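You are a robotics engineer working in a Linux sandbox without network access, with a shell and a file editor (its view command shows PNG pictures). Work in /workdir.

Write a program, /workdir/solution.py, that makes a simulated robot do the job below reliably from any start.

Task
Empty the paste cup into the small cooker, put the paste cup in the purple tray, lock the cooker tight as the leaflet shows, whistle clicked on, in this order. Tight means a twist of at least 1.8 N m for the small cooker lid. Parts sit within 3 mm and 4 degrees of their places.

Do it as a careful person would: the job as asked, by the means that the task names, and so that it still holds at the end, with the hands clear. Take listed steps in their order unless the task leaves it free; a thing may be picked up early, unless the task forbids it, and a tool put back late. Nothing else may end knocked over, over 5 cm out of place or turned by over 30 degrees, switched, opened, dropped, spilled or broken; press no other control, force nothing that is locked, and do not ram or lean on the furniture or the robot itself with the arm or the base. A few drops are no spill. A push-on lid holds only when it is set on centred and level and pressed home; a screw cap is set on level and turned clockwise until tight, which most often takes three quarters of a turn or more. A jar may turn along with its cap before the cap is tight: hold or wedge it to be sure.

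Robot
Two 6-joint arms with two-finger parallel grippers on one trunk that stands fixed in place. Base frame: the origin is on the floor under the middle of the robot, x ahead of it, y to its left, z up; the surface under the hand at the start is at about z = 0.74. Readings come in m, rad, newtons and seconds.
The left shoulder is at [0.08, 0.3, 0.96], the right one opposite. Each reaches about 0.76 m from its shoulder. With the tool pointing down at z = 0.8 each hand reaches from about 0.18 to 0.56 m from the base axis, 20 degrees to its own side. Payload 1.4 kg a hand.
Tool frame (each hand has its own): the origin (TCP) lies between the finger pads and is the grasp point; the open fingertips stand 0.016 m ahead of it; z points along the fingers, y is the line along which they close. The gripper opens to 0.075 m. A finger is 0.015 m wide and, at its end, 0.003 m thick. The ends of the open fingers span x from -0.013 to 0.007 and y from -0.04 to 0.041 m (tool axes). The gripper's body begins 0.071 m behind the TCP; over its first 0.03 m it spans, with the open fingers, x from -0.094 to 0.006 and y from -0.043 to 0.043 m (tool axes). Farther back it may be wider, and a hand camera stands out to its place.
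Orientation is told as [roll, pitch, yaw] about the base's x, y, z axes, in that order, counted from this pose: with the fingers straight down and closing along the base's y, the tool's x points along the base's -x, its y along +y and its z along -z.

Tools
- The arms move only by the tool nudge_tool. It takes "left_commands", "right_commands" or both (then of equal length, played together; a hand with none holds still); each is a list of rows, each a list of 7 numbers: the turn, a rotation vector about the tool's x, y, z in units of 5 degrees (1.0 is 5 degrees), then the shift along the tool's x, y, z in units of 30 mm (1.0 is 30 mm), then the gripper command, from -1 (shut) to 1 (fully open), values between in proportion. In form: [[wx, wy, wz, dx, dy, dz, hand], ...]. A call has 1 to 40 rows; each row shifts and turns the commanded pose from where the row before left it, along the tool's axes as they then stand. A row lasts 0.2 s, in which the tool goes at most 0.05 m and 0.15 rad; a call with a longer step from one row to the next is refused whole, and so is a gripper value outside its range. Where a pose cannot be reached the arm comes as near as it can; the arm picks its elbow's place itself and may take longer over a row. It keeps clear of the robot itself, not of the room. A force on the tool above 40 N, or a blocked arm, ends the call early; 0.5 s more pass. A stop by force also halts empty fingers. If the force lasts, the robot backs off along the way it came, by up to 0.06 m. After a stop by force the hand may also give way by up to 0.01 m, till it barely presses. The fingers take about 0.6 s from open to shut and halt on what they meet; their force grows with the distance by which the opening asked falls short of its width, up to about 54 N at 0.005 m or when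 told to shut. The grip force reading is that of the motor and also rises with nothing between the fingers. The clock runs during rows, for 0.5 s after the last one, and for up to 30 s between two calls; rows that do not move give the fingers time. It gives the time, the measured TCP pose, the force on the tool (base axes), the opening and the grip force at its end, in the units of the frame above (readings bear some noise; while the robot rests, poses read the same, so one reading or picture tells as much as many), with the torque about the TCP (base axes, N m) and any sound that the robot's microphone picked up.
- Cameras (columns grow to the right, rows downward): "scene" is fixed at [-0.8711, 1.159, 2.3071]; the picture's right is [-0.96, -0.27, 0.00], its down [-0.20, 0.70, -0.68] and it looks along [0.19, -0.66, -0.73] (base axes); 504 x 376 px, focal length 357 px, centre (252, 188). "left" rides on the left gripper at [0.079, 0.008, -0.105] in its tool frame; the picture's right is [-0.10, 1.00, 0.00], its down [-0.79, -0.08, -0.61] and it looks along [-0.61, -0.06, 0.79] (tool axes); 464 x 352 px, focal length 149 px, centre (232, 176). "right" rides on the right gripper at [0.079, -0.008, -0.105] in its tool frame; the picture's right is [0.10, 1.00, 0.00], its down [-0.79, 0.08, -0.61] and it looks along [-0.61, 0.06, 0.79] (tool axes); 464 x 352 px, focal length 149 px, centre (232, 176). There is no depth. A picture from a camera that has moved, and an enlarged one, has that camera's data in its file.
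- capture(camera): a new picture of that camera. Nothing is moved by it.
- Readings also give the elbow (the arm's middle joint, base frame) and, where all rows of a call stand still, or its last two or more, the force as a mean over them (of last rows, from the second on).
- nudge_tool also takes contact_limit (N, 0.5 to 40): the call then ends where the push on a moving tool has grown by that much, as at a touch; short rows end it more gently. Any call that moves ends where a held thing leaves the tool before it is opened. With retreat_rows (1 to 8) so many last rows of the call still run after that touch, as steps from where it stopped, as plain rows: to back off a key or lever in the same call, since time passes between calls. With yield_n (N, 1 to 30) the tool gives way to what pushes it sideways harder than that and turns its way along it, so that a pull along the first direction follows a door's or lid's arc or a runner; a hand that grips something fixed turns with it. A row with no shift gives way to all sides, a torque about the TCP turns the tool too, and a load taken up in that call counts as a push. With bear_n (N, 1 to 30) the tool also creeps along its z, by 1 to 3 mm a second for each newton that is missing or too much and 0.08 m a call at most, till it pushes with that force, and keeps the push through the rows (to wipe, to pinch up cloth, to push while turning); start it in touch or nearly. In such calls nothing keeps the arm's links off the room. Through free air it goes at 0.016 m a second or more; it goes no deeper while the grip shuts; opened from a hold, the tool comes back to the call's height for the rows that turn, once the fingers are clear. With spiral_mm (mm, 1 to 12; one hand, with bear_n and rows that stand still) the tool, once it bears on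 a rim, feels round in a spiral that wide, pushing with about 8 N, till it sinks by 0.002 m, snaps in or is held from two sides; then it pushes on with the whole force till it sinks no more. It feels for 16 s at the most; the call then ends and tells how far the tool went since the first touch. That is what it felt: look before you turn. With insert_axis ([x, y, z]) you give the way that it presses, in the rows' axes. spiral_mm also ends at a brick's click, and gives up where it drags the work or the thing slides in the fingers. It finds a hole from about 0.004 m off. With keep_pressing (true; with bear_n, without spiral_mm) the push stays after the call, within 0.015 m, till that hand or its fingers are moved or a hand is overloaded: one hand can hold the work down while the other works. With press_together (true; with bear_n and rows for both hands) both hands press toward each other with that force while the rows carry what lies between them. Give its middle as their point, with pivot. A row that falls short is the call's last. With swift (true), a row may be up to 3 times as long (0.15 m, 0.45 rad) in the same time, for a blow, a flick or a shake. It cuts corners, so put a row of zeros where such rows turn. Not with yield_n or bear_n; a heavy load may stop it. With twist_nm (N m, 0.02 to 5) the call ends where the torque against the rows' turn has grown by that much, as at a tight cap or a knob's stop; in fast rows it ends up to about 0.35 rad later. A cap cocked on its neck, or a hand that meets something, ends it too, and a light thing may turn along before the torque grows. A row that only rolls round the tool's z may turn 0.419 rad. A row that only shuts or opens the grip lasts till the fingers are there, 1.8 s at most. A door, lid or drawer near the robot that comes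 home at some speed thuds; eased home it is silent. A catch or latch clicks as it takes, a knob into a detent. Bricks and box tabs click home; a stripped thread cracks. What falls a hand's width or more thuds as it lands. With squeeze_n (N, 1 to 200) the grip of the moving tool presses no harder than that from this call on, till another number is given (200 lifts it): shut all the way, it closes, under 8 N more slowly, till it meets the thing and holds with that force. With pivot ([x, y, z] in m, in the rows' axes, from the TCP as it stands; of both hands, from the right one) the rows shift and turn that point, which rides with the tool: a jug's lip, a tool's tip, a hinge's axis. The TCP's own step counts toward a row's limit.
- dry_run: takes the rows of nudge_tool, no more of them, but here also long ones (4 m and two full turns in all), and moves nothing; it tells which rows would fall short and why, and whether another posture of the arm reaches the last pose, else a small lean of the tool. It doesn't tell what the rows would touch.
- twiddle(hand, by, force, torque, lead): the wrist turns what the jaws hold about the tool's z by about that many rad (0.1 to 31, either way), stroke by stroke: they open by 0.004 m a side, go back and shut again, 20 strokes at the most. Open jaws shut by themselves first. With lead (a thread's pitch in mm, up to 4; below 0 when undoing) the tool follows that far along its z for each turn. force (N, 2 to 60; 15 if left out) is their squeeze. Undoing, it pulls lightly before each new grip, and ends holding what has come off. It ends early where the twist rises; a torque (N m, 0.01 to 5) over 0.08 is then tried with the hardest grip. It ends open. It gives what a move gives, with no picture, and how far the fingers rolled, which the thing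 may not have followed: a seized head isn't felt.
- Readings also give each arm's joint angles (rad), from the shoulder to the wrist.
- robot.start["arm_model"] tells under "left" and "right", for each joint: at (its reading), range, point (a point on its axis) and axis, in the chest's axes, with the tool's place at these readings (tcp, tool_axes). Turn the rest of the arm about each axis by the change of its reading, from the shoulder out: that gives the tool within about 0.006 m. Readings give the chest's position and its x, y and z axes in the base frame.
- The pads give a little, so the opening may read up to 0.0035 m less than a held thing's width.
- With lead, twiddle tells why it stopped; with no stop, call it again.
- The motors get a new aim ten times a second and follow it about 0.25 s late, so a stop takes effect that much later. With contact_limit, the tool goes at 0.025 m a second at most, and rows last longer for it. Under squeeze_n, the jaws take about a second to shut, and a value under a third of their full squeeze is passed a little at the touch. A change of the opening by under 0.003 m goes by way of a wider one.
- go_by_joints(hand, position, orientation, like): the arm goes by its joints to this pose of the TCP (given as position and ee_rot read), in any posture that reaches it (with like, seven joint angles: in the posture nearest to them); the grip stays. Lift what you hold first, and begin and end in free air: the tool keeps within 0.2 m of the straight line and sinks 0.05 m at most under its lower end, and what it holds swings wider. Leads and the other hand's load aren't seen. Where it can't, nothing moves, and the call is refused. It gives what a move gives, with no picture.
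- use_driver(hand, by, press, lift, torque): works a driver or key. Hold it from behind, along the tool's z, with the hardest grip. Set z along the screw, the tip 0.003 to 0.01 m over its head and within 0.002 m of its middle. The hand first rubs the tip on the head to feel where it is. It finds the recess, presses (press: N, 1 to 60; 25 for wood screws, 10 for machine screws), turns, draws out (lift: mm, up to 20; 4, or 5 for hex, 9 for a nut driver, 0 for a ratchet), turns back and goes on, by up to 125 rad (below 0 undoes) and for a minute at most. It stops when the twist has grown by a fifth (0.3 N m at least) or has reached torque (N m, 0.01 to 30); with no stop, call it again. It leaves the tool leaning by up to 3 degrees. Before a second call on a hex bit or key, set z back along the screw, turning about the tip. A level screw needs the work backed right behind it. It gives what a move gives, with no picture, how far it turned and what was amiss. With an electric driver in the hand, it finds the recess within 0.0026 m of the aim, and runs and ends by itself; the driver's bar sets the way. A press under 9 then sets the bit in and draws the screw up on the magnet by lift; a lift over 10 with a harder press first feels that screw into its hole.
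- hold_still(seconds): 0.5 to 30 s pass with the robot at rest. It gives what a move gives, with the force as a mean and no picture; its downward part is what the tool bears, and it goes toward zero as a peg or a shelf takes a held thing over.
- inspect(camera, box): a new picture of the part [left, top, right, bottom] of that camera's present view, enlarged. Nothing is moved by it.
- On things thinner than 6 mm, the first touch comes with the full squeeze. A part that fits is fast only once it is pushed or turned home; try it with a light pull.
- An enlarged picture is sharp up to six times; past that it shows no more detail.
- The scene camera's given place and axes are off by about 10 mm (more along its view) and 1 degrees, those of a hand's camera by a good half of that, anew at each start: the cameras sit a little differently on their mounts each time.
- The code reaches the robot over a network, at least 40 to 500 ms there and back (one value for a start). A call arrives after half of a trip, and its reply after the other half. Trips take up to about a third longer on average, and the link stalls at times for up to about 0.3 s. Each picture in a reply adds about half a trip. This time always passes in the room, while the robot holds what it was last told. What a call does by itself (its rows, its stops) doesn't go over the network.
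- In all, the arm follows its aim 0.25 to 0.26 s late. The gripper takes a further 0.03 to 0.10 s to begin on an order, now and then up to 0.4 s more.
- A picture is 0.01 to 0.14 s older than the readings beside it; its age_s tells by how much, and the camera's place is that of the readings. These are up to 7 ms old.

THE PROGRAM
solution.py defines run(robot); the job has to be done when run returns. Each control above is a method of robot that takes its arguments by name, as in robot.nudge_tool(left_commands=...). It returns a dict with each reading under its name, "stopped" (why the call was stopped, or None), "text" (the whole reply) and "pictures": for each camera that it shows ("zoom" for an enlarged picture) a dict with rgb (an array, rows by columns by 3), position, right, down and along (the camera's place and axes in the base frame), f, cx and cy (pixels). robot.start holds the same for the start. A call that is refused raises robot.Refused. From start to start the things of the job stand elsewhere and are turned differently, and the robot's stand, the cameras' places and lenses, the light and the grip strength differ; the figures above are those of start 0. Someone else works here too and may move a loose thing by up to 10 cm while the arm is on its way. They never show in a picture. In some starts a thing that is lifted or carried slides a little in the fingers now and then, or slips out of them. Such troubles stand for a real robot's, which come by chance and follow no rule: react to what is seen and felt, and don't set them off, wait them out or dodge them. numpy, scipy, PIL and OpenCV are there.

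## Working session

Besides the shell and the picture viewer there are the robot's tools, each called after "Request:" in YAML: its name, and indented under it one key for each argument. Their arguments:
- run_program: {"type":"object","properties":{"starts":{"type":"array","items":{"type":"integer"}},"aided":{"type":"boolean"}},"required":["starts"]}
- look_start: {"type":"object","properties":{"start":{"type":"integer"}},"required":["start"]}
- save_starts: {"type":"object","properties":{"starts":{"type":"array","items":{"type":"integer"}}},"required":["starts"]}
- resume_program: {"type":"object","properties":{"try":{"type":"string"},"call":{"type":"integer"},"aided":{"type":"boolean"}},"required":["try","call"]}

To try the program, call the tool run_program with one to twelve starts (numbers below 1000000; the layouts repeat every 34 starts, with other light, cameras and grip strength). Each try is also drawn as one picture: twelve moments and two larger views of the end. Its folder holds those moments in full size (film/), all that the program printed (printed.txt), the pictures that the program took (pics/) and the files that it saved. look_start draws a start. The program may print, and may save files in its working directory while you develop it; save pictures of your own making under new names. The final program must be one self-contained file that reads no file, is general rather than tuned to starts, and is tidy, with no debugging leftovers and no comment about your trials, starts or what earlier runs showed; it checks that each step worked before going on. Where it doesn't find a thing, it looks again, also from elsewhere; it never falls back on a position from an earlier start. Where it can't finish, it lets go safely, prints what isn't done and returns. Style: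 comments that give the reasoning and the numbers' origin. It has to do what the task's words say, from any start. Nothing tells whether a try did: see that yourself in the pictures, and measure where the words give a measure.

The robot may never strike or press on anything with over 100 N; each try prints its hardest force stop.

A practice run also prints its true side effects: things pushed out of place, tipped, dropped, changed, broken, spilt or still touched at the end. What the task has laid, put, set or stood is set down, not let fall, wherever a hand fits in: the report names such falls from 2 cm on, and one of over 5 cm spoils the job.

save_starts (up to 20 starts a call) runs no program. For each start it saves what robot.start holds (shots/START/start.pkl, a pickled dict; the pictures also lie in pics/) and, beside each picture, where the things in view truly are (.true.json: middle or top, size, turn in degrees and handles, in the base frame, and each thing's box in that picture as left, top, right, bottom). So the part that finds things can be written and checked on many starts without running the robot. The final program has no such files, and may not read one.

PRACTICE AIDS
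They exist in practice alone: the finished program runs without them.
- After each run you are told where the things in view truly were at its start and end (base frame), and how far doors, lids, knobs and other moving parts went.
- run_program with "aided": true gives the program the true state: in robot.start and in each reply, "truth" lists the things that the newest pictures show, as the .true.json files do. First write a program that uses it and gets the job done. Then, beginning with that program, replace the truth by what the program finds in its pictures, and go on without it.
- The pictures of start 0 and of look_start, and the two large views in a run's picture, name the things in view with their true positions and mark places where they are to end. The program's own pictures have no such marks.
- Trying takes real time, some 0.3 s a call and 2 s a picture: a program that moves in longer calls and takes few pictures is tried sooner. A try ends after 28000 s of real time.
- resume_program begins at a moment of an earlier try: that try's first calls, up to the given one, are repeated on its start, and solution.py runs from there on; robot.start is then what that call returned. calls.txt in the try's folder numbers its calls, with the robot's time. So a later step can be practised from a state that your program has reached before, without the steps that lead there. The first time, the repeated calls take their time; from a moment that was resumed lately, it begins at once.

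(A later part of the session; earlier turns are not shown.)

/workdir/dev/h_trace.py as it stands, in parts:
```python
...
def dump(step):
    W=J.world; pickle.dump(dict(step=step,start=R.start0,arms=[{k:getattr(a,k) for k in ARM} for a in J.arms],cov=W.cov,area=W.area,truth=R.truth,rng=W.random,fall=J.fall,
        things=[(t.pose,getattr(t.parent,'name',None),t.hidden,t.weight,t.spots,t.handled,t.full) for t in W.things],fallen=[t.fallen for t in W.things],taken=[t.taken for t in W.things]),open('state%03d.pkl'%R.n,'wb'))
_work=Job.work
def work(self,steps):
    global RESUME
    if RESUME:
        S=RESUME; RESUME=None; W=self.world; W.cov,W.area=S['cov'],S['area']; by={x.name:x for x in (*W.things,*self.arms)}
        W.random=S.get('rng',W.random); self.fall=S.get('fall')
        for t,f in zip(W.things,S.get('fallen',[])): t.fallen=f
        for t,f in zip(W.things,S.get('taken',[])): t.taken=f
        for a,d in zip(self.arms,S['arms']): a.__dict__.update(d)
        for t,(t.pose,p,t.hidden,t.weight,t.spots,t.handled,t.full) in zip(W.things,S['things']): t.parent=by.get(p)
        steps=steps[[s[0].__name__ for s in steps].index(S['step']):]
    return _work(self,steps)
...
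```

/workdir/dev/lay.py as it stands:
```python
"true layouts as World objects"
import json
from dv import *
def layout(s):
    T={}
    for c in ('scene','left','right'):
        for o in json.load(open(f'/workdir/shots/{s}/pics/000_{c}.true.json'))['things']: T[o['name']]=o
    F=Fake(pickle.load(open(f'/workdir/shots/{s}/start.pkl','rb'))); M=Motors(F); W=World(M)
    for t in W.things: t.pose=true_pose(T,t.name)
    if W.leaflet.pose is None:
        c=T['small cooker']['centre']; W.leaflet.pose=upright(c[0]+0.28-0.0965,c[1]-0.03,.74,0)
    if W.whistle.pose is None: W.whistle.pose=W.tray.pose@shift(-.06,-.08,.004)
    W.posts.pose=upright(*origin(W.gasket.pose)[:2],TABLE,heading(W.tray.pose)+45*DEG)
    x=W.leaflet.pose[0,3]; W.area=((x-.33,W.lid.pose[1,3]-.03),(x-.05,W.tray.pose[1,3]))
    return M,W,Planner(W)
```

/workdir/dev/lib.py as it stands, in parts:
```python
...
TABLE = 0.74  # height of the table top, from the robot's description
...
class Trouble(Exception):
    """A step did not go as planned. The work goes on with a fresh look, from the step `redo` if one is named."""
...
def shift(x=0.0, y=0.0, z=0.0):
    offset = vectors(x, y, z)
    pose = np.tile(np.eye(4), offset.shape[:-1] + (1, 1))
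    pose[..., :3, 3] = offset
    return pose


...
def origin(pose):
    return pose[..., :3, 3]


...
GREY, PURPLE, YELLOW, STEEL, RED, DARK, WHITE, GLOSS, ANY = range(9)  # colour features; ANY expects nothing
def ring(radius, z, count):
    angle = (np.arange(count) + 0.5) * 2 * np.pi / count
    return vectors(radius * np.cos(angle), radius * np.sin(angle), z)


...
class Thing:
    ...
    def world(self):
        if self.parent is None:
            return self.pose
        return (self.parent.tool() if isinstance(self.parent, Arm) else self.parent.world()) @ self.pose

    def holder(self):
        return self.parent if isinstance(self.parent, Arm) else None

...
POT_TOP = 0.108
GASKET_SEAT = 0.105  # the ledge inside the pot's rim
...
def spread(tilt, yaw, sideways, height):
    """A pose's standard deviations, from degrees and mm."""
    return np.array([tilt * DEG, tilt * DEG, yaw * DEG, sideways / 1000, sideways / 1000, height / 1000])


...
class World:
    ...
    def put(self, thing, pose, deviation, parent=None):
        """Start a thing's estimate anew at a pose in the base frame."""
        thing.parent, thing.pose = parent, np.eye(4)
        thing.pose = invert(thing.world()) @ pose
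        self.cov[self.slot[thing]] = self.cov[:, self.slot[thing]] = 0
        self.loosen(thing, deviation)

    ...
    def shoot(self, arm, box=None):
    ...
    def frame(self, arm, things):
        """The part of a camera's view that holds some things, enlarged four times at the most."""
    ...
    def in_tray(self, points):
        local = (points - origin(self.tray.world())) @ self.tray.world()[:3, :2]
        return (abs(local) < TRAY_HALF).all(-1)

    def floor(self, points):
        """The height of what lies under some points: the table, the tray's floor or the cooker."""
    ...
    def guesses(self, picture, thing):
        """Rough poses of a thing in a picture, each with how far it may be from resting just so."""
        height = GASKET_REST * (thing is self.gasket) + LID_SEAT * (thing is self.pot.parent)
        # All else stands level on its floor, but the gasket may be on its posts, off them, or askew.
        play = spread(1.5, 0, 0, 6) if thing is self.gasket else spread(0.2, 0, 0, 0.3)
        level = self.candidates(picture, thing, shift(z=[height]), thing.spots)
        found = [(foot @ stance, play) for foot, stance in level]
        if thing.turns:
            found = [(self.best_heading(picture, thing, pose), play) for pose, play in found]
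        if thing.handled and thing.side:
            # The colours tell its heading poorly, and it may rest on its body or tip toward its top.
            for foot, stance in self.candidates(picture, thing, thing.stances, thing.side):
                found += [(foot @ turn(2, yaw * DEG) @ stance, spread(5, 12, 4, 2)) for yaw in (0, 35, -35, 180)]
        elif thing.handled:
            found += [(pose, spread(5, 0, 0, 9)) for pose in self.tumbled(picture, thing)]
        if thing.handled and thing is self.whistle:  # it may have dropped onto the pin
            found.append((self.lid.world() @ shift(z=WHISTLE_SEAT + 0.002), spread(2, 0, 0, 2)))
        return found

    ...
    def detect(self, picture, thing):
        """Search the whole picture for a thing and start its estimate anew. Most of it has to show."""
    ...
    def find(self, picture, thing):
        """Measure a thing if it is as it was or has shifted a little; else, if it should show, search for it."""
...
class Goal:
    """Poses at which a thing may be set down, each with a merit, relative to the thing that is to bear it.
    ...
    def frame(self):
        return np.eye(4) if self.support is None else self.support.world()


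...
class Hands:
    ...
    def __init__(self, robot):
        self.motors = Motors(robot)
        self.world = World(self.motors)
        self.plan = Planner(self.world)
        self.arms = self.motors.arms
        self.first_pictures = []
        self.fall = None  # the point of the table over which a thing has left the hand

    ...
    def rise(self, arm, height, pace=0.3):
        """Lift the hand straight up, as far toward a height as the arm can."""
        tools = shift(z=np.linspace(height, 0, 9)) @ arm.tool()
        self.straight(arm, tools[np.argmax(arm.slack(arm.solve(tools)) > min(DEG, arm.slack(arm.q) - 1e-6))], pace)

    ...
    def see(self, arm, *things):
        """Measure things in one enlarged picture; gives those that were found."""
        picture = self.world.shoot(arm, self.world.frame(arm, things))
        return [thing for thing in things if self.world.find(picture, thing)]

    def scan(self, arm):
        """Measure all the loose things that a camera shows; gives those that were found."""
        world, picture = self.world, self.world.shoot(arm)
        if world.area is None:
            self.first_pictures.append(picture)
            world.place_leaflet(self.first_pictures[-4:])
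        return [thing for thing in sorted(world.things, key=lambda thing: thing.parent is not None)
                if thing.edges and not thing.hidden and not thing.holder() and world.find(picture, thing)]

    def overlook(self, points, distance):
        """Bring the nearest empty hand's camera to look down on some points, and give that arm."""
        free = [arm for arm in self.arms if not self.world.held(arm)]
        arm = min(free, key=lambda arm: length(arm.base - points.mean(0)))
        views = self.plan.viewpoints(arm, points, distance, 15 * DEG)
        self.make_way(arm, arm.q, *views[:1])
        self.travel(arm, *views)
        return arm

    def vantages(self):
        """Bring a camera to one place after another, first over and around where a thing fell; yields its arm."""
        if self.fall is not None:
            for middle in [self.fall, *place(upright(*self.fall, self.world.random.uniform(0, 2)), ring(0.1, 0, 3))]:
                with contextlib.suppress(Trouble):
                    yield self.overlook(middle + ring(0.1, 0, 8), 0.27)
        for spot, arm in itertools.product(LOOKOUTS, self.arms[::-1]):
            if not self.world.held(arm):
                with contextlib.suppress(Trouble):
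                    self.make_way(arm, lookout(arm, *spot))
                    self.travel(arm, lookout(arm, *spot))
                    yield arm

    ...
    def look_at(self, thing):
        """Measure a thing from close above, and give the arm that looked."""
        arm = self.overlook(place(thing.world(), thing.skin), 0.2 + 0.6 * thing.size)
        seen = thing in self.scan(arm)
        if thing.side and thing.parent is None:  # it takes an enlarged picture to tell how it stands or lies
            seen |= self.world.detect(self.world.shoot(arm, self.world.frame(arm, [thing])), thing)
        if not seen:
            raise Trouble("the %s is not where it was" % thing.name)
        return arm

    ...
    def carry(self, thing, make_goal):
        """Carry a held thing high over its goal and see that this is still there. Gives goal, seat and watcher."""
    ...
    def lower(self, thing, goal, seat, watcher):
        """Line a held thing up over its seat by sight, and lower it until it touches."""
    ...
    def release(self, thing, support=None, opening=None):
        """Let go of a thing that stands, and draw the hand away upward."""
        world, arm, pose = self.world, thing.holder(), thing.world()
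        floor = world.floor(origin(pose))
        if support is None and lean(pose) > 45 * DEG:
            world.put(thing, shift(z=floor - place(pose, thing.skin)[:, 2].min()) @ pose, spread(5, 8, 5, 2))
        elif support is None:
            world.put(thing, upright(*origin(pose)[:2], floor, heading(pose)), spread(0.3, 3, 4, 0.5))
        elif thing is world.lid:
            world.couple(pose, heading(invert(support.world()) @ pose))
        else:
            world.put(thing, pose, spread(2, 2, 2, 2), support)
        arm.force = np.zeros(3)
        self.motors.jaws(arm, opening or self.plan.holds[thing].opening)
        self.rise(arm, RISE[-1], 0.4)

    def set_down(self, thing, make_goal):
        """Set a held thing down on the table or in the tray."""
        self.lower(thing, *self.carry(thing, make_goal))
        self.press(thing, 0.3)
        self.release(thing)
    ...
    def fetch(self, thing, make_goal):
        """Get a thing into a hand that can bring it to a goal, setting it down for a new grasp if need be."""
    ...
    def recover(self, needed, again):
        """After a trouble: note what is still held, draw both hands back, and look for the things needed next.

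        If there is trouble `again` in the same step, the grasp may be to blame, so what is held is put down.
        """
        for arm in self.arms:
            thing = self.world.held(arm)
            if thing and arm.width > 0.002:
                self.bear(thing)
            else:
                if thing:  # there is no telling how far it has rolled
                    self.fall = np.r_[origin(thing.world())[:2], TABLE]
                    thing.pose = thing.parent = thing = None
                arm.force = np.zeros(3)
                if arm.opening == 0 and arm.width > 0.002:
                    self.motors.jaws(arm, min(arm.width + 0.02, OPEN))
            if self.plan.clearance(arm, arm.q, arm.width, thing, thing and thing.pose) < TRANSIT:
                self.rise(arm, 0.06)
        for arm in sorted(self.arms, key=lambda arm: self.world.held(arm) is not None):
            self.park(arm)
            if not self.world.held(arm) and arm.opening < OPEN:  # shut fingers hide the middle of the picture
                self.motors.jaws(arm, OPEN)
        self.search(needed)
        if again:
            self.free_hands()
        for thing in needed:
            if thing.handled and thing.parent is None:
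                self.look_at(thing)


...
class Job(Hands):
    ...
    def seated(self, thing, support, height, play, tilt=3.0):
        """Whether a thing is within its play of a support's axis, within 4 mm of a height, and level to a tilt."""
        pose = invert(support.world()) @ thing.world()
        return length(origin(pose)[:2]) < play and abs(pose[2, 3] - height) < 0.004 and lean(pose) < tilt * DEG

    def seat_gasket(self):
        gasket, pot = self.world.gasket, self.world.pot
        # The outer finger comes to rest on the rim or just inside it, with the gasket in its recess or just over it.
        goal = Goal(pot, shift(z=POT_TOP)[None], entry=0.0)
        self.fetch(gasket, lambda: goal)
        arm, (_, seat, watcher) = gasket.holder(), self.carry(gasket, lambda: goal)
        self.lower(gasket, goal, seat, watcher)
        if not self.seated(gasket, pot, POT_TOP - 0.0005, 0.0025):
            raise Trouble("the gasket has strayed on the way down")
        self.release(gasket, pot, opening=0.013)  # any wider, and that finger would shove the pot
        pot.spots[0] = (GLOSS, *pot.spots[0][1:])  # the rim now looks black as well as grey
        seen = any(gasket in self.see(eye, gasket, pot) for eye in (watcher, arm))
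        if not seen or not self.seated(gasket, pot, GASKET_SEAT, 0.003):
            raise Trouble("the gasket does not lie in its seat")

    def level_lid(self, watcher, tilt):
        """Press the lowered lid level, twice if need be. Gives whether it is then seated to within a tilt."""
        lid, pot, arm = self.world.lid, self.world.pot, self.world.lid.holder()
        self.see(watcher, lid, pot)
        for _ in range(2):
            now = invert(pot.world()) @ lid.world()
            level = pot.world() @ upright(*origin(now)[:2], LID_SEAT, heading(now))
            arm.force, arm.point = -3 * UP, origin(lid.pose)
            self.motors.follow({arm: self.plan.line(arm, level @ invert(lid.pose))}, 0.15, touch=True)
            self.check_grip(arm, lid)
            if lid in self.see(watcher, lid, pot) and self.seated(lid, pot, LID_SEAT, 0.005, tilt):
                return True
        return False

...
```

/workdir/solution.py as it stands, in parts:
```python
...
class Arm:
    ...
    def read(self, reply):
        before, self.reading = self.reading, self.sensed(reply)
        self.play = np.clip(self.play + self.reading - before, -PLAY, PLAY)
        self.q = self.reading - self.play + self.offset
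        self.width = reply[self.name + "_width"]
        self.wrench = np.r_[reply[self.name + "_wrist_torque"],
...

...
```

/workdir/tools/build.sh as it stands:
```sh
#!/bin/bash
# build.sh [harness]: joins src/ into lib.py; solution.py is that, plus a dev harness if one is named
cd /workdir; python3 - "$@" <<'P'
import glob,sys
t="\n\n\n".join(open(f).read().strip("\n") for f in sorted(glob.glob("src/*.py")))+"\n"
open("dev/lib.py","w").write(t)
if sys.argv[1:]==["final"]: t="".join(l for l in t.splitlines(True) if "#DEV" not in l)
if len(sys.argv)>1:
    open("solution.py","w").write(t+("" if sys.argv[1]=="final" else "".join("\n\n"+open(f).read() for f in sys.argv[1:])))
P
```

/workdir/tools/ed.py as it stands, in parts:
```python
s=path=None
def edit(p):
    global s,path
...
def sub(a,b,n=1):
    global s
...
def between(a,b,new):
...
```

```bash
cd /workdir; sed -n 255,280p src/40_vision.py; cat dev/mock.py; cat tools/mock.sh; cat tools/ed.py
```

```text
                tries = np.linalg.solve(np.eye(6) + pull @ slopes, pull @ target[keep, :, None])[..., 0]
            best = tries[0]
        return pose @ small_move(scale @ best), scores.max()

    def fit(self, picture, thing, pose, least):
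        """Update the filter from the edges along a thing's outline at `pose`.

        Gives the share of the outline that fits; or zero, and changes nothing, if that share, or its
        product with the contrast, is below the `least`.
        """
        arm, state, change = picture.arm, self.state(), np.zeros(len(self.cov))
        rows, _ = self.visible(picture, thing, pose)
        view = invert(arm.camera()) @ pose
        if len(rows) < 14:
            return 0.0
        noise = picture.noise(view, rows)
        for _ in range(3):
            pixels, normal, offset, quality = picture.find_edges(view, rows, 5 * noise.max(), 4)
            offset, suits = nearest(offset, quality, 0 * noise, 2 * noise)
            pixels = pixels + offset[:, None] * normal
            # Neighbouring points err alike, so a thing counts as 30 points at most, and all of its edges
            # may lie a little too far out together.
            weight = suits / noise**2 * min(1, 30 / len(rows))
            weights = np.diag(weight) - np.outer(weight, weight) / (weight.sum() + 1 / noise.mean()**2)
            for _ in range(2):
                view = invert(arm.camera()) @ thing.world()
"kinematic mock: python3 dev/mock.py [-v] [-d] starts"
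import sys; sys.path[:0]=['/workdir/dev']
from lay import *
import traceback, io, contextlib
DROP=next((a[2:] for a in sys.argv if a[:2]=='-x'),None)
low=lambda t:place(t.world(),t.skin)[:,2].min() if lean(t.world())>.7 else origin(t.world())[2]
BLANK=np.zeros((352,464,3),np.uint8)
WHISTLE_SEAT=.037
class Mock:
    class Refused(Exception): pass
    def __init__(s,n,disturb):
        s.M,s.W,s.P=layout(n%34); s.start=s.M.robot.start; s.t=0; s.n=0; s.pics=0; s.rng=np.random.default_rng(n); s.cpu=time.process_time(); s.notes=[]; s.T={t.name:t for t in s.W.things}
        for a in s.M.arms: a.cmd=a.tool(); a.frozen=False
        s.victim=s.T[s.rng.choice(['cup','pot','gasket','lid','whistle'])] if disturb else None; s.drop=s.T[DROP] if DROP else None; s.fall=s.rng.integers(1,25); s.snapped=False; s.poured=False; s.worst={}
    def support(s,t):
        W=s.W; p=t.world(); rel=lambda b: length((origin(p)-origin(b.world()))[:2])
        if t is W.gasket and rel(W.pot)<0.02: return W.pot,TABLE+POT_TOP
        if t is W.lid and rel(W.pot)<0.02: return W.pot,TABLE+LID_SEAT+0.009*(rel(W.pot)>0.0045)
        if t is W.whistle and rel(W.lid)<0.01: return W.lid,origin(W.lid.world())[2]+WHISTLE_SEAT+0.0095*(rel(W.lid)>0.004)
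        return None,W.floor(p)
    def disturb(s,a):
        v=s.victim
        if v is None or v.parent is not None or s.t<12 or length(origin(a.tool())-origin(v.world()))>0.2: return
        for _ in range(200):
            d=s.rng.uniform(-.1,.1,2); p=shift(*d)@v.pose@turn(2,s.rng.uniform(-.3,.3))
            if .04<length(d)<.1 and s.P.room_at(v,p[None])[0]>0.01 and s.W.floor(p)==s.W.floor(v.pose) and p[0,3]<s.W.area[1][0]+0.02:
                v.pose=p; s.notes.append('moved %s t%.0f'%(v.name,s.t)); break
        s.victim=None
    def nudge_tool(s,**kw):
        if s.n>260: raise TimeoutError
        W=s.W; text=''; stopped=None; rows={a:kw[a.name+'_commands'] for a in s.M.arms if a.name+'_commands' in kw}; n=len(next(iter(rows.values()))); assert 1<=n<=40
        for i in range(n):
            for a,r in rows.items():
                r=np.array(r[i]); assert length(r[:3])*5*DEG<=.15 and length(r[3:6])*.03<=.05 and abs(r[6])<=1
                a.cmd=a.cmd@small_move(np.r_[r[:3]*5*DEG,r[3:6]*.03]); c=a.solve(a.cmd); held=W.held(a)
                if a.slack(c)<-.01*DEG: s.notes.append('limit %s call %d'%(a.name,s.n+1))
                a.force,a.point=(held.weight*UP,place(held.pose,held.centre)[0]) if held else (np.zeros(3),np.zeros(3))
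                lead=c-a.sag(a.q)-a.q; q=np.where(abs(lead)>LAG*1.2,c-a.sag(a.q)-np.sign(lead)*LAG*s.rng.uniform(.8,1.2,6),a.q); old=a.q; a.q=q; a.frozen=False
                if held and held is s.drop and (s.poured or held is not W.cup) and low(held)>TABLE+.04 and (held is not W.cup or lean(held.world())<.1):
                    s.fall-=1
                    if s.fall<0:
                        for _ in range(500):
                            p=upright(*(origin(held.world())[:2]+s.rng.normal(size=2)*.06),TABLE,s.rng.uniform(0,7)); p[2,3]=W.floor(p); p=p@shift(-.02,0,.014 if held is W.whistle else .0247)@turn(1,np.pi/2)
                            if s.P.room_at(held,p[None])[0]>0.002 and gap(W.tray,W.tray.world(),balls(place(p,held.skin),0.))>0: break
                        held.pose,held.parent=p,None; s.notes.append('fell(%.2f,%.2f,%d)'%(*origin(p)[:2],np.arctan2(p[1,2],p[0,2])/DEG)); s.drop=held=None; stopped='left the tool'
                if held:
                    down=getattr(a,'down',None)
                    if down and low(held)<down[0]+.001:
                        ang=heading(a.cmd@invert(down[2])); b=shift(*origin(a.tool(down[1])@held.pose))
                        a.q=a.solve(b@turn(2,ang*(abs(ang)>3*DEG))@invert(b)@a.tool(down[1]))
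                    else:
                        sup,z=s.support(held); a.down=None
                        if z>low(held) and origin(a.tool()-a.tool(old))[2]<0:
                            a.q=a.q+SHOULDER*(z-low(held))/a.jacobian(a.q,origin(held.pose))[2,1]; a.down=(z,a.q,a.cmd)
                            pass
                    if held is W.whistle and length(origin(held.world()-W.lid.world())[:2])<.004 and origin(held.world()-W.lid.world())[2]<.041 and not s.snapped: s.snapped=True; text+='heard: snap'
                    if held is W.cup and lean(held.world())>100*DEG: s.poured=True
                a.lastc=c
                if a.width<.001 and W.lid.parent is W.pot:
                    tip=place(invert(W.pot.world())@a.tool(),PUSH_POINT[None])[0]
                    was=place(invert(W.pot.world())@a.tool(old),PUSH_POINT[None])[0]
                    if was[0]>.1 and (was[2]<.095 and tip[1]>-.014 and was[1]<0 or .1<was[2]<.13 and tip[1]<.014 and was[1]>0): a.q=old; a.frozen=True; tip=was
                    if .1<tip[2]<.13 and tip[1]>0 and tip[0]>.1: W.lid.pose=upright(0,0,LID_SEAT,min(heading(W.lid.pose),max(0,np.arctan2(tip[1]-.014,tip[0])-.1*a.frozen)))
                o=(r[6]+1)/2*OPEN
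                if held and o>s.P.holds[held].width+.003:
                    sup,z=s.support(held); p=held.world(); off=low(held)-z
                    if off>.003: s.notes.append('%s fell %.0f'%(held.name,off*1e3))
                    p=shift(z=-off)@p if lean(p)>.7 else upright(*origin(p)[:2],z-.003*(held is W.gasket and sup is W.pot),heading(p)); held.parent=sup; held.pose=p if sup is None else invert(sup.world())@p
                    if sup: s.notes.append('%s%.1f'%(held.name[0],length(held.pose[:2,3])*1e3)+('/%.1f'%(heading(held.pose)/DEG) if held.turns else ''))
                    else: s.notes.append(held.name[0].upper()+'_'*int(lean(p)>.7)+'%d'%s.n)
                    held=None; a.down=False
                if held is W.lid and getattr(a,'down',None) and s.support(held)[0]: p=held.world(); held.pose=invert(a.tool())@upright(*origin(p)[:3],heading(p))
                if not held and o==0 and a.width>.002:
                    for t,h in s.P.holds.items():
                        if length(origin(t.world()@h.tools)-origin(a.tool())).min()<.011 and not t.holder(): t.pose=invert(a.tool())@t.world(); t.parent=a; held=t; z=invert(t.pose); k=np.degrees(np.arctan2(-z[2,0],-z[2,2])); s.notes+=['%s@%d'%(t.name[0],k)]*int(bool(t.side) and not 20<k<60)
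                a.width=s.P.holds[held].width if held else o
                s.disturb(a)
                if i%2==0:
                    oth=s.P.other(a); tch=[t for t in W.things if t.name not in('tray','leaflet','posts')]
                    near=[t for t in tch if length(origin(t.world())-origin(a.tool()))<t.size+.03]
                    room=s.P.clearance(a,a.q,a.width,held,None,touch=near,others=s.P.bulk(oth,oth.q))
                    if room<0 and not (a.width<.001 and oth.width<.001 and room>-.012): s.worst[s.n+1]=min(room,s.worst.get(s.n+1,0))
            if stopped:
                for a in rows: a.cmd=a.tool()
                break
        s.t+=.2*n+.8; s.n+=1; r={'stopped':stopped,'text':text,'time_s':s.time()}
        for a in s.M.arms:
            T=a.tool(); k=a.name+'_'
            r.update({k+'position':origin(T),k+'ee_rot':Rotation.from_matrix((T@DOWN)[:3,:3]).as_euler('xyz'),k+'width':a.width,k+'wrist_torque':[0,0,2.5*a.frozen],k+'contact_force':[0,0,0]})
        return r
    def time(s): return s.t+time.process_time()-s.cpu
    def capture(s,camera,box=None):
        s.n+=1; s.pics+=1; s.t+=.8; L=s.start['pictures'][camera]; k=1 if box is None else 464/(box[2]-box[0]); b=box or [0,0]
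        return {'text':'','pictures':{camera:dict(rgb=BLANK,f=L['f']*k,cx=(L['cx']-b[0])*k,cy=(L['cy']-b[1])*k)}}
    inspect=capture
def adopt(W,pic,t):
    T=MOCK.T[t.name]; p=T.world()@shift(*MOCK.rng.normal(size=3)*[.0003,.0003,0])
    if not t.turns and t.pose is not None and lean(invert(p)@t.world())<.5: p=p@turn(2,heading(invert(p)@t.world()))
    elif t.side and lean(p)>.7: p=p@turn(2,np.arctan2(-p[2,1],-p[2,0]))
    if t.pose is None: t.parent=None
    t.pose=np.eye(4); t.pose=invert(t.world())@p; return True
def track(W,pic,t,slack,drops=()):
    T=MOCK.T[t.name].world(); rows,share=W.visible(pic,t,t.world())
    return share>.2 and len(rows)>=14 and lean(invert(T)@t.world())<.5 and length(origin(T)-origin(t.world()))<.004+3*max([x[3] for x in slack],default=-1) and adopt(W,pic,t)
def detect(W,pic,t):
    T=MOCK.T[t.name].world(); eye=origin(pic.arm.camera())
    if not t.edges: return adopt(W,pic,t)
    rows,share=W.visible(pic,t,T); t.fallen|=bool(lean(T)>1)
    return length(origin(T)-eye)<1.6*(eye[2]-TABLE) and share>.55 and (not t.turns or (rows[:,0]>.095).sum()>14) and adopt(W,pic,t)
def squeeze(J,roles,poses):
    MOCK.W.lid.pose=upright(0,0,LID_SEAT,0); J.motors.follow({a:J.plan.line(a,t) for a,t in poses(0,0).items()},.15,touch=True); MOCK.t+=25; return np.zeros(2),2.7
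def place_leaflet(W,pics): W.leaflet.pose=MOCK.T['leaflet'].world()
World.place_leaflet=place_leaflet; Job.squeeze=squeeze; World.track=track; World.detect=detect; World.calibrate=lambda W,a:True
V='-v' in sys.argv
if V:
    G=dict(vars(lib)); src=open('/workdir/dev/h_trace.py').read().split('#CUT')[0]
    lib.PUSH_FORCE=0
    class RR: truth={}; fresh=[]; n=property(lambda s:MOCK.n); last=property(lambda s:{'time_s':MOCK.time()})
    G.update(say=print); exec(src,G); G['R']=RR(); G['PICS']=False
if __name__=='__main__':
  for n in [int(a) for a in sys.argv[1:] if a[0]!='-'] or range(34):
    MOCK=Mock(n,'-d' in sys.argv); out=io.StringIO()
    try:
        with contextlib.redirect_stdout(sys.stdout if V else out): lib.run(MOCK)
    except Exception: print(traceback.format_exc()[-900:])
    print(n,'t%.0f c%d p%d'%(MOCK.time(),MOCK.n,MOCK.pics),' '.join(dict.fromkeys(MOCK.notes)),dict(list({k:round(v*1e3) for k,v in MOCK.worst.items()}.items())[:5]) or '','|',out.getvalue().replace('\n',' ').replace('Trouble: ','').replace('All steps are done.','OK')[:420],flush=True)
#!/bin/bash
# mock.sh [-d]: all layouts on two cores
cd /workdir; export OMP_NUM_THREADS=1 OPENBLAS_NUM_THREADS=1
python3 dev/mock.py $1 $(seq ${2:-0} 2 $((${2:-0}+33))) > tmp/mockA.txt 2>&1 & python3 dev/mock.py $1 $(seq $((${2:-0}+1)) 2 $((${2:-0}+33))) > tmp/mockB.txt 2>&1; wait; sort -n tmp/mockA.txt tmp/mockB.txt > tmp/mock.txt
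s=path=None
def edit(p):
    global s,path
    import glob
    path=glob.glob('/workdir/src/%s*'%p)[0] if '/' not in p else p; s=open(path).read()
def sub(a,b,n=1):
    global s
    assert s.count(a)==n,(s.count(a),a); s=s.replace(a,b); open(path,'w').write(s)
def between(a,b,new):
    global s
    assert s.count(a)==1,(s.count(a),a)
    i=s.index(a); j=s.index(b,i) if b else len(s); s=s[:i]+new+s[j:]; open(path,'w').write(s)
```

```bash
cd /workdir; cat dev/t_fell.py; cat dev/rec.py; grep -hE "DROP|TRUTH|RESULT" runs/042_*/say.txt | cut -c1-200
```

```text
"cases of fallen things from logged runs: yields (tag, W, picture, thing, truth, rgb)"
import sys; sys.path[:0]=['/workdir/dev']
from replay import *
import glob
def cases(pattern,names,most=6):
  for d in sorted(glob.glob('/workdir/runs/'+pattern)):
    text=open(d+'/say.txt').read().splitlines(); L=None; st=steps(d)
    for l in text:
        if ' LOST ' not in l: continue
        n,name=int(l.split()[0]),l.split()[3]
        if name not in names: continue
        if L is None: L=pickle.load(open(d+'/log.pkl','rb')); L['start']['pictures']=None
        F=Fake(L['start']); M=Motors(F); W=World(M); a=max(k for k,s in st if k<=n); restore(d,a,M,W); by={t.name:t for t in W.things}; t=by[name]
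        end=min([int(x.split()[0]) for x in text if re.match(r' *\d+ +[\d.]+ +(pick|TRUTH)',x) and int(x.split()[0])>n]+[999])
        t.handled=True; t.lost=upright(*eval(l.split()[4]),heading(W.pot.world())+LOCK_TURN if length(np.array(eval(l.split()[4]))-origin(W.pot.world()))<.25 else heading(t.world())); t.pose=t.parent=None; k=0
        if name=='lid' and W.gasket.pose is not None: W.gasket.hidden=True
        moves=dict(L['moves'])
        for e in L['log']:
            if not a<e['n']<=end: continue
            for m in sorted(moves):
                if m<=e['n']:
                    r=moves.pop(m)
                    if m>a: M.take({**r,'text':''})
            if e['n']<=n or e['box']: continue
            at(F,M,e); pic=W.shoot(M.arms[e['h']=='right'])
            for x in (W.tray,W.cup,W.whistle,W.pot):
                if x is not t and x.pose is not None and W.visible(pic,x,x.world())[1]>.2: W.track(pic,x,[spread(0,.3,.4,0)])
            keep=W.state(),W.cov.copy()
            yield '%s %s %d%s'%(d.split('/')[-1].replace('_start','_'),name[:3],e['n'],e['h'][0]),W,pic,t,e['truth'][NAMES[name]] if NAMES[name] in e['fresh'] else None,e['cam']['rgb']
            t.parent=None; W.set_state(keep[0]); W.cov=keep[1]; k+=1
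            if k>=most: break
def middle(t,pose): return place(pose,(t.skin.min(0)+t.skin.max(0))[None]/2)[0]
if __name__=='__main__':
    ims=[]; A=sys.argv[1:]
    for tag,W,pic,t,o,rgb in cases(A[0],A[1].split(','),int(A[2])):
        W.note=None; t0=time.time(); ok=W.detect(pic,t); s='%s %s '%(tag,'+' if ok else '-')+('true tilt %s'%o['tilt'] if o else 'unseen')
        if ok and o: s+=' l%.0f err%s'%(lean(t.world())/DEG,np.round((middle(t,t.world())-o['centre'])*1e3))+(' BAD' if length(middle(t,t.world())-o['centre'])>.02 else '')
        print(s,' '.join('%.2f,%.2f,%.2f,%d'%x for x in W.scores),'top %.2f'%W.top,W.note and '| '+' '.join('%.2f/%.2f'%x for x in W.note[0])+' !%d'%W.note[1],'%.1fs'%(time.time()-t0),flush=True)
        im=overlay(W,pic,rgb,[t],1); cv2.putText(im,tag,(3,14),0,.5,(255,255,0),1); ims.append(im)
    pickle.dump(ims,open('/workdir/tmp/fell_%s.pkl'%A[1],'wb')); mont(ims[:24],'/workdir/tmp/m.png',6,.7)
# ---- dev harness
import pickle, time as _time
np.set_printoptions(precision=4, suppress=True, linewidth=200)
def say(*a):
    with open('say.txt', 'a') as f: print(*a, file=f)
class Rec:
    def __init__(s, robot):
        s.robot = robot; s.start = robot.start; s.Refused = robot.Refused; s.n = 0; s.t = {}; s.log = []; s.moves = []; s.last = robot.start; s.truth = {o['name']: o for o in robot.start.get('truth', [])}; s.fresh = []; s.old = {}
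    def __getattr__(s, k):
        def f(**kw):
            s.n += 1; t0 = _time.time(); r = s.old.pop(s.n, None) or getattr(s.robot, k)(**kw); s.t[k] = s.t.get(k, 0) + _time.time() - t0
            for l in r['text'].splitlines():
                if r.get('stopped') or any(w in l for w in ('short', 'reach', 'heard', 'clear')): say('    TEXT', l[:200]) if ':' not in l[:30] or any(w in l for w in ('short', 'reach', 'heard', 'clear', 'stop')) else 0
            if 'left_position' in r: s.last = r; s.moves.append((s.n, {a: b for a, b in r.items() if a not in ('pictures', 'truth')}))
            if r.get('truth'): s.truth.update({o['name']: o for o in r['truth']}); s.fresh = [o['name'] for o in r['truth']]
            if k in ('capture', 'inspect'):
                s.log.append(dict(n=s.n, h=kw['camera'], box=kw.get('box'), cam=list(r['pictures'].values())[0], r={a: b for a, b in s.last.items() if a not in ('pictures', 'text', 'truth')}, truth=dict(s.truth), fresh=s.fresh))
            return r
        return f
    def replay(s, d, last):
        L = pickle.load(open('/workdir/runs/%s/log.pkl' % d, 'rb'))
        s.old = {n: dict(dict(text=''), **m) for n, m in L['moves'] if n <= last}
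        s.old.update({e['n']: dict(text='', pictures={'x': e['cam']}, truth=[e['truth'][k] for k in e['fresh']]) for e in L['log'] if e['n'] <= last})
    def save(s): pickle.dump(dict(start={k: v for k, v in s.start.items() if k != 'pictures'}, log=s.log, moves=s.moves), open('log.pkl', 'wb'))
 17  35.1    DROP gasket travel 0.53 (0.607,-0.075,0.920) rel pot (0.047,0.110,0.180)
 52 248.7 TRUTH gasket ([0.583, -0.112, 0.814], 'tilt', 65, 'yaw', -131.0, [0.729, 0.899]) pot (0.556,-0.184,0.740)
RESULT gasket False
 62 277.9    DROP lid travel 0.54 (0.586,-0.315,0.872) rel pot (0.027,-0.130,0.132)
 99 549.9 TRUTH lid ([0.514, -0.336, 0.803], 'tilt', 45, 'yaw', -157.0, [0.687, 0.92]) pot (0.556,-0.184,0.740)
RESULT lid False
 15  29.3    DROP gasket travel 0.82 (0.517,0.015,0.900) rel pot (0.007,0.050,0.160)
 55 119.8 TRUTH gasket ([0.508, -0.033, 0.848], 'tilt', 180, 'yaw', -137.0, [0.845, 0.851]) pot (0.507,-0.034,0.740)
RESULT gasket True
 63 145.7     DROP lid travel 0.84 (0.459,-0.411,0.799) rel pot (-0.049,-0.376,0.058)
 99 229.7 TRUTH lid ([0.443, -0.033, 0.863], 'tilt', 0, 'yaw', 178.0, [0.838, 0.888]) pot (0.506,-0.034,0.740)
RESULT lid True
113 260.8  DROP whistle high (0.506,-0.036,0.931) rel pot (0.000,-0.000,0.192)
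158 413.1 TRUTH whistle ([0.506, -0.035, 0.891], 'tilt', 0, 'yaw', -43.0, [0.876, 0.907]) pot (0.506,-0.034,0.740)
RESULT whistle False
 18  38.3  DROP gasket high (0.511,-0.135,0.897) rel pot (0.000,-0.000,0.157)
 55 301.2 TRUTH gasket ([0.508, -0.134, 0.848], 'tilt', 0, 'yaw', 32.0, [0.845, 0.851]) pot (0.506,-0.134,0.740)
RESULT gasket False
 65 339.3  DROP lid high (0.511,-0.134,0.890) rel pot (0.000,0.001,0.150)
102 620.1 TRUTH lid ([0.445, -0.142, 0.863], 'tilt', 0, 'yaw', -174.0, [0.838, 0.888]) pot (0.507,-0.135,0.740)
RESULT lid False
 15  42.1      DROP gasket travel 0.47 (0.575,-0.130,1.044) rel pot (0.017,-0.047,0.304)
 52 277.9 TRUTH gasket ([0.621, -0.153, 0.809], 'tilt', 57, 'yaw', -127.0, [0.723, 0.894]) pot (0.556,-0.084,0.740)
RESULT gasket False
 68 319.8   DROP lid hover (0.560,-0.084,0.858) rel pot (0.003,0.001,0.119)
105 549.8 TRUTH lid ([0.449, -0.165, 0.807], 'tilt', 52, 'yaw', 163.0, [0.681, 0.932]) pot (0.556,-0.085,0.740)
RESULT lid False
137 647.0 TRUTH whistle ([0.403, 0.221, 0.759], 'tilt', 0, 'yaw', 171.0, [0.744, 0.775]) pot (0.556,-0.085,0.740)
RESULT whistle False
 17  36.1    DROP gasket travel 0.91 (0.505,-0.058,0.900) rel pot (0.011,0.015,0.159)
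 55 271.6 TRUTH gasket ([0.504, -0.056, 0.851], 'tilt', 5, 'yaw', -113.0, [0.84, 0.862]) pot (0.494,-0.075,0.740)
RESULT gasket False
 66 311.7  DROP lid high (0.490,-0.074,0.885) rel pot (-0.003,0.001,0.145)
106 587.9 TRUTH lid ([0.538, -0.032, 0.875], 'tilt', 34, 'yaw', 41.0, [0.759, 0.991]) pot (0.494,-0.075,0.740)
RESULT lid False
 16  34.1  DROP gasket high (0.534,0.022,0.898) rel pot (-0.004,0.003,0.158)
 58 278.6 TRUTH gasket ([0.532, 0.023, 0.85], 'tilt', 1, 'yaw', -101.0, [0.844, 0.855]) pot (0.533,0.019,0.740)
RESULT gasket False
 69 318.5  DROP lid high (0.536,0.021,0.892) rel pot (0.001,-0.001,0.152)
110 579.4 TRUTH lid ([0.457, -0.108, 0.804], 'tilt', 46, 'yaw', -172.0, [0.686, 0.922]) pot (0.533,0.020,0.740)
RESULT lid False
 19  42.1    DROP gasket travel 0.93 (0.514,-0.124,0.902) rel pot (0.005,0.012,0.162)
 55 264.6 TRUTH gasket ([0.511, -0.123, 0.85], 'tilt', 3, 'yaw', 178.0, [0.842, 0.859]) pot (0.506,-0.134,0.740)
RESULT gasket False
 65 301.9  DROP lid high (0.509,-0.136,0.889) rel pot (0.001,-0.000,0.149)
102 563.1 TRUTH lid ([0.388, -0.201, 0.806], 'tilt', 49, 'yaw', 161.0, [0.683, 0.929]) pot (0.506,-0.135,0.740)
RESULT lid False
 24  58.5  DROP gasket high (0.549,-0.037,0.899) rel pot (-0.002,-0.003,0.159)
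 66 315.5 TRUTH gasket ([0.55, -0.038, 0.85], 'tilt', 1, 'yaw', 133.0, [0.845, 0.854]) pot (0.551,-0.036,0.740)
RESULT gasket False
 76 353.2  DROP lid high (0.550,-0.032,0.892) rel pot (-0.002,0.002,0.152)
118 635.3 TRUTH lid ([0.444, -0.088, 0.828], 'tilt', 31, 'yaw', -178.0, [0.714, 0.941]) pot (0.551,-0.036,0.740)
RESULT lid False
```

```bash
cd /workdir; PYTHONPATH=tools python3 - <<'P'
from ed import *
edit('60')
sub('''                if thing:  # there is no telling how far it has rolled
                    self.fall = np.r_[origin(thing.world())[:2], TABLE]
                    thing.pose = thing.parent = thing = None
                arm.force = np.zeros(3)
                if arm.opening == 0 and arm.width > 0.002:
''','''                arm.force = np.zeros(3)
                if thing:  # there is no telling how far it has rolled, and a flat thing may stick up beside the hand
                    thing.lost = thing.world()
                    self.fall = np.r_[origin(thing.lost)[:2], TABLE + POT_TOP * (not thing.side)]
                    thing.pose = thing.parent = thing = None
                    self.rise(arm, 0.08)
                elif arm.opening == 0 and arm.width > 0.002:
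''')
sub('''        self.fall = None  # the point of the table over which a thing has left the hand''','''        self.fall = None  # the point at which to look first for a thing that has left the hand''')
sub('''yield self.overlook(middle + ring(0.1, 0, 8), 0.27)''','''yield self.overlook(middle + ring(0.12, 0, 8), 0.28)''')
sub('''        return [thing for thing in sorted(world.things, key=lambda thing: thing.parent is not None)
                if thing.edges and not thing.hidden and not thing.holder() and world.find(picture, thing)]''',
'''        # What has been lost may cover other things, so it comes first; what lies on another thing comes last.
        order = sorted(world.things, key=lambda thing: (thing.parent is not None) - (thing.pose is None and thing.handled))
        return [thing for thing in order
                if thing.edges and not thing.hidden and not thing.holder() and world.find(picture, thing)]''')
edit('40')
sub('''        if thing.handled and thing is self.whistle:  # it may have dropped onto the pin''','''        if thing.handled and thing is self.whistle:  # it may have dropped onto the pin of the locked lid''')
edit('dev/mock.py')
sub('return None,W.floor(p)','return None,W.floor(origin(p))')
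sub('s.W.floor(p)==s.W.floor(v.pose)','s.W.in_tray(origin(p))==s.W.in_tray(origin(v.pose))')
sub('p[2,3]=W.floor(p);','p[2,3]=W.floor(origin(p));')
edit('dev/h_trace.py')
sub("taken=[t.taken for t in W.things])","taken=[t.taken for t in W.things],lost=[t.lost for t in W.things])")
sub("        for a,d in zip(self.arms,S['arms'])","        for t,f in zip(W.things,S.get('lost',[])): t.lost=f\n        for a,d in zip(self.arms,S['arms'])")
P
awk 'length>120 && !/#DEV/' src/*.py; grep -n "floor(" src/*.py dev/lay.py dev/mock.py
```

```text
        order = sorted(world.things, key=lambda thing: (thing.parent is not None) - (thing.pose is None and thing.handled))
src/40_vision.py:350:    def floor(self, points):
src/40_vision.py:373:            feet[..., 2, 3] = self.floor(origin(feet))
src/40_vision.py:407:            poses[..., 2, 3] = (self.floor(points) - points[..., 2]).max(-1)
src/60_hands.py:168:        return shift(z=max(0, self.world.floor(origin(pose)) - tips[:, 2].min())) @ pose
src/60_hands.py:287:        floor = world.floor(origin(pose))
dev/mock.py:20:        return None,W.floor(origin(p))
dev/mock.py:43:                            p=upright(*(origin(held.world())[:2]+s.rng.normal(size=2)*.06),TABLE,s.rng.uniform(0,7)); p[2,3]=W.floor(origin(p)); p=p@shift(-.02,0,.014 if held is W.whistle else .0247)@turn(1,np.pi/2)
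```

```bash
cd /workdir; PYTHONPATH=tools python3 - <<'P'
from ed import *
edit('60')
between('''        # What has been lost may cover other things''','''    def overlook''','''        # What has been lost may cover other things, so it comes first; what lies on another thing comes last.
        things = [thing for thing in world.things if thing.edges and not thing.hidden and not thing.holder()]
        things.sort(key=lambda thing: -1 if thing.handled and thing.pose is None else thing.parent is not None)
        return [thing for thing in things if world.find(picture, thing)]

''')
sub('''        if thing.side and thing.parent is None:  # it takes an enlarged picture to tell how it stands or lies
            seen |= self.world.detect(self.world.shoot(arm, self.world.frame(arm, [thing])), thing)
''','''        if thing.side and thing.parent is None:  # it takes an enlarged picture to tell how it stands or lies
            seen |= self.world.detect(self.world.shoot(arm, self.world.frame(arm, [thing])), thing)
        elif thing.fallen and thing.parent is None:  # and how it lies on the pot
            seen |= thing in self.see(arm, thing, self.world.pot)
''')
edit('70')
between('''    def seat_gasket(self):''','''    def level_lid''','''    def lay_gasket(self):
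        gasket, pot = self.world.gasket, self.world.pot
        # The outer finger comes to rest on the rim or just inside it, with the gasket in its recess or just over it.
        goal = Goal(pot, shift(z=POT_TOP)[None], entry=0.0)
        self.fetch(gasket, lambda: goal)
        arm, (_, seat, watcher) = gasket.holder(), self.carry(gasket, lambda: goal)
        self.lower(gasket, goal, seat, watcher)
        if not self.seated(gasket, pot, POT_TOP - 0.0005, 0.0025):
            raise Trouble("the gasket has strayed on the way down")
        self.release(gasket, pot, opening=0.013)  # any wider, and that finger would shove the pot
        seen = any(gasket in self.see(eye, gasket, pot) for eye in (watcher, arm))
        if not seen or not self.seated(gasket, pot, GASKET_SEAT, 0.003):
            raise Trouble("the gasket does not lie in its seat")

    def seat_gasket(self):
        world, gasket, pot = self.world, self.world.gasket, self.world.pot
        # One that has slipped into its recess, which leaves it 1.5 mm of play, is best left there.
        if gasket.holder() or not self.seated(gasket, pot, GASKET_SEAT, 0.0015):
            self.lay_gasket()
        elif gasket.parent is None:
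            world.put(gasket, gasket.world(), spread(1, 0, 1, 2), pot)
        pot.spots[0] = (GLOSS, *pot.spots[0][1:])  # the rim now looks black as well as grey

''')
P
awk 'length>120 && !/#DEV/' src/*.py; tools/build.sh; grep -h "SEATED.*gasket" runs/04[01]_*/say.txt | awk '{print $3,$4,$5,$6,$7,$8,$9,$10}' | head -80 | column -c 200
```

```text
bash: column: command not found
```

```bash
cd /workdir; PYTHONPATH=tools python3 - <<'P'
from ed import *
edit('70')
sub('''        pot.spots[0] = (GLOSS, *pot.spots[0][1:])  # the rim now looks black as well as grey
''','')
sub('''        # One that has slipped into its recess''','''        pot.spots[0] = (GLOSS, *pot.spots[0][1:])  # from now on the rim may look black as well as grey
        # One that has slipped into its recess''')
P
tools/build.sh; grep -h "SEATED.*gasket" runs/041_*/say.txt | awk '{printf "%s %s %s %s | ", $4,$6,$8,$10} NR%3==0{print ""}'; (time tools/mock.sh) 2>&1 | tail -3; cut -c1-200 tmp/mock.txt
```

```text
True (0.4,0.3) -1.0 0.5 | True (0.2,1.9) 0.6 0.1 | True (0.9,1.7) 0.2 0.1 | 
True (1.3,-0.1) -0.3 0.6 | True (1.2,1.8) 1.3 0.2 | True (1.5,1.2) 0.9 0.2 | 
False (-2.6,0.5) 1.2 0.4 | True (1.9,-1.3) 0.8 0.9 | False (4.6,2.3) 2.3 1.0 | 
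True (-0.5,0.1) -0.1 0.6 | True (0.1,-1.2) 1.2 0.2 | True (-0.2,-0.5) 0.9 0.1 | 
True (-0.1,0.0) 2.8 0.4 | True (0.2,1.4) 1.6 0.3 | True (0.9,1.0) 0.5 0.4 | 
True (-0.4,-0.2) -0.2 0.2 | True (-0.2,0.1) 0.5 0.1 | True (1.6,0.8) -0.1 0.2 | 
True (1.9,0.1) 0.9 0.6 | True (1.1,1.7) 1.1 0.2 | True (2.9,0.4) 0.4 0.5 | 
True (0.0,0.5) 0.7 0.9 | True (0.3,1.4) 0.8 0.2 | True (2.0,1.5) -0.1 0.3 | 
True (0.9,-0.1) -1.4 0.2 | True (0.3,1.9) 1.0 0.2 | True (0.1,1.7) 0.8 0.2 | 
True (-0.3,0.2) 1.3 1.3 | True (-0.1,0.5) 0.5 0.2 | True (0.3,0.9) 0.3 0.1 | 
True (1.0,0.7) 0.3 0.7 | True (0.7,1.6) 1.6 0.2 | True (1.3,0.7) 0.1 0.4 | 
True (-0.3,0.3) -0.4 0.6 | True (0.9,-0.1) 1.0 0.2 | True (-0.3,0.3) 0.1 0.1 | 
True (-0.3,-0.9) 0.5 0.3 | True (-0.2,-0.4) 0.5 0.2 | True (-0.7,-1.5) 0.4 0.2 | 
Still running in the background as job /tmp/bash_jobs.1000/652f5f8ccf8e (pid 14720).
```

```bash
cd /workdir; cut -c1-170 tmp/mock.txt
```

```text
0 t361 c138 p48 C32 g0.7 l3.1/26.2 w2.3  | OK 
1 t446 c171 p58 C33 C55 g2.2 L100 l3.3/25.2 w1.5  | OK 
2 t359 c128 p43 C31 g0.5 l1.5/26.1 w2.5 {84: -15, 86: -2} | OK 
3 t535 c192 p66 C32 C54 g0.9 L99 l3.7/26.5 W154 w3.7  | OK 
4 t352 c136 p50 C32 g1.1 l2.4/26.7 w1.8  | OK 
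5 t348 c130 p46 C32 g0.6 l2.7/25.7 w1.9  | OK 
6 t418 c153 p53 C32 g1.7 L79 l2.8/26.9 w1.2 {107: -3} | OK 
7 t353 c136 p47 C32 g1.2 l1.6/26.2 w1.9  | OK 
8 t438 c177 p66 C32 g0.8 L83 l3.0/26.2 w2.6  | OK 
9 t495 c181 p65 C32 G55 g0.2 l2.6/26.7 W142 w2.3  | OK 
10 t408 c158 p56 C31 g1.1 L82 l2.5/26.3 w1.2  | OK 
11 t344 c130 p47 C31 g0.8 l2.6/26.6 whistle fell 10 w2.4  | OK 
12 t345 c136 p50 C31 g0.8 l2.1/26.5 w0.9 {86: 0, 87: -3} | OK 
13 t475 c172 p60 C32 g0.5 L76 l2.4/26.6 W129 w2.7  | OK 
14 t380 c139 p49 C31 g0.5 L71 l2.6/25.4 w2.8  | OK 
15 t334 c122 p42 C31 g0.5 l2.4/26.4 w1.9  | OK 
16 t409 c143 p49 C32 g0.7 l2.4/26.4 W107 w1.6  | OK 
17 t367 c138 p48 C32 g0.5 l3.2/26.3 w1.6  | OK 
18 t350 c130 p45 C32 g1.2 l1.9/26.8 w2.3  | OK 
19 t399 c152 p53 C32 g0.4 L79 l2.9/26.1 w1.4  | OK 
20 t349 c138 p50 C32 g1.2 l2.4/26.5 w2.0  | OK 
21 t328 c124 p43 C30 g0.4 l3.0/26.9 w1.4  | OK 
22 t495 c174 p60 C32 G55 g0.9 L97 l1.8/26.3 w1.7 {130: -6} | OK 
23 t360 c144 p51 C31 g1.4 l1.6/26.1 w1.5  | OK 
24 t358 c138 p50 C31 g0.5 l1.8/26.5 w2.3  | OK 
25 t426 c156 p55 C32 g1.2 l1.9/26.0 W119 w1.9  | OK 
26 t363 c142 p52 C32 g1.1 l2.1/26.4 w1.5  | OK 
27 t446 c187 p68 C31 g0.8 L75 l2.7/25.9 w1.7  | OK 
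28 t352 c131 p46 C31 g1.3 l3.4/26.2 w2.7 {87: -3} | OK 
29 t400 c155 p53 C32 g0.6 L78 l3.0/26.6 w2.0  | OK 
30 t355 c133 p47 C32 g0.7 l2.8/26.8 whistle fell 10 w2.4 {88: -5} | OK 
31 t346 c132 p46 C32 g0.6 l2.1/26.4 w1.2  | OK 
32 t400 c157 p55 C32 g0.0 L74 l3.0/25.0 w2.3  | OK 
33 t344 c136 p50 C31 g0.9 l2.6/26.1 w2.8  | OK 
```

```bash
cd /workdir; cp -r src old/src_k; tools/build.sh dev/rec.py dev/h_trace.py dev/x_drop.py; python3 -c "import ast;ast.parse(open('solution.py').read())"
```

```text
(no output)
```

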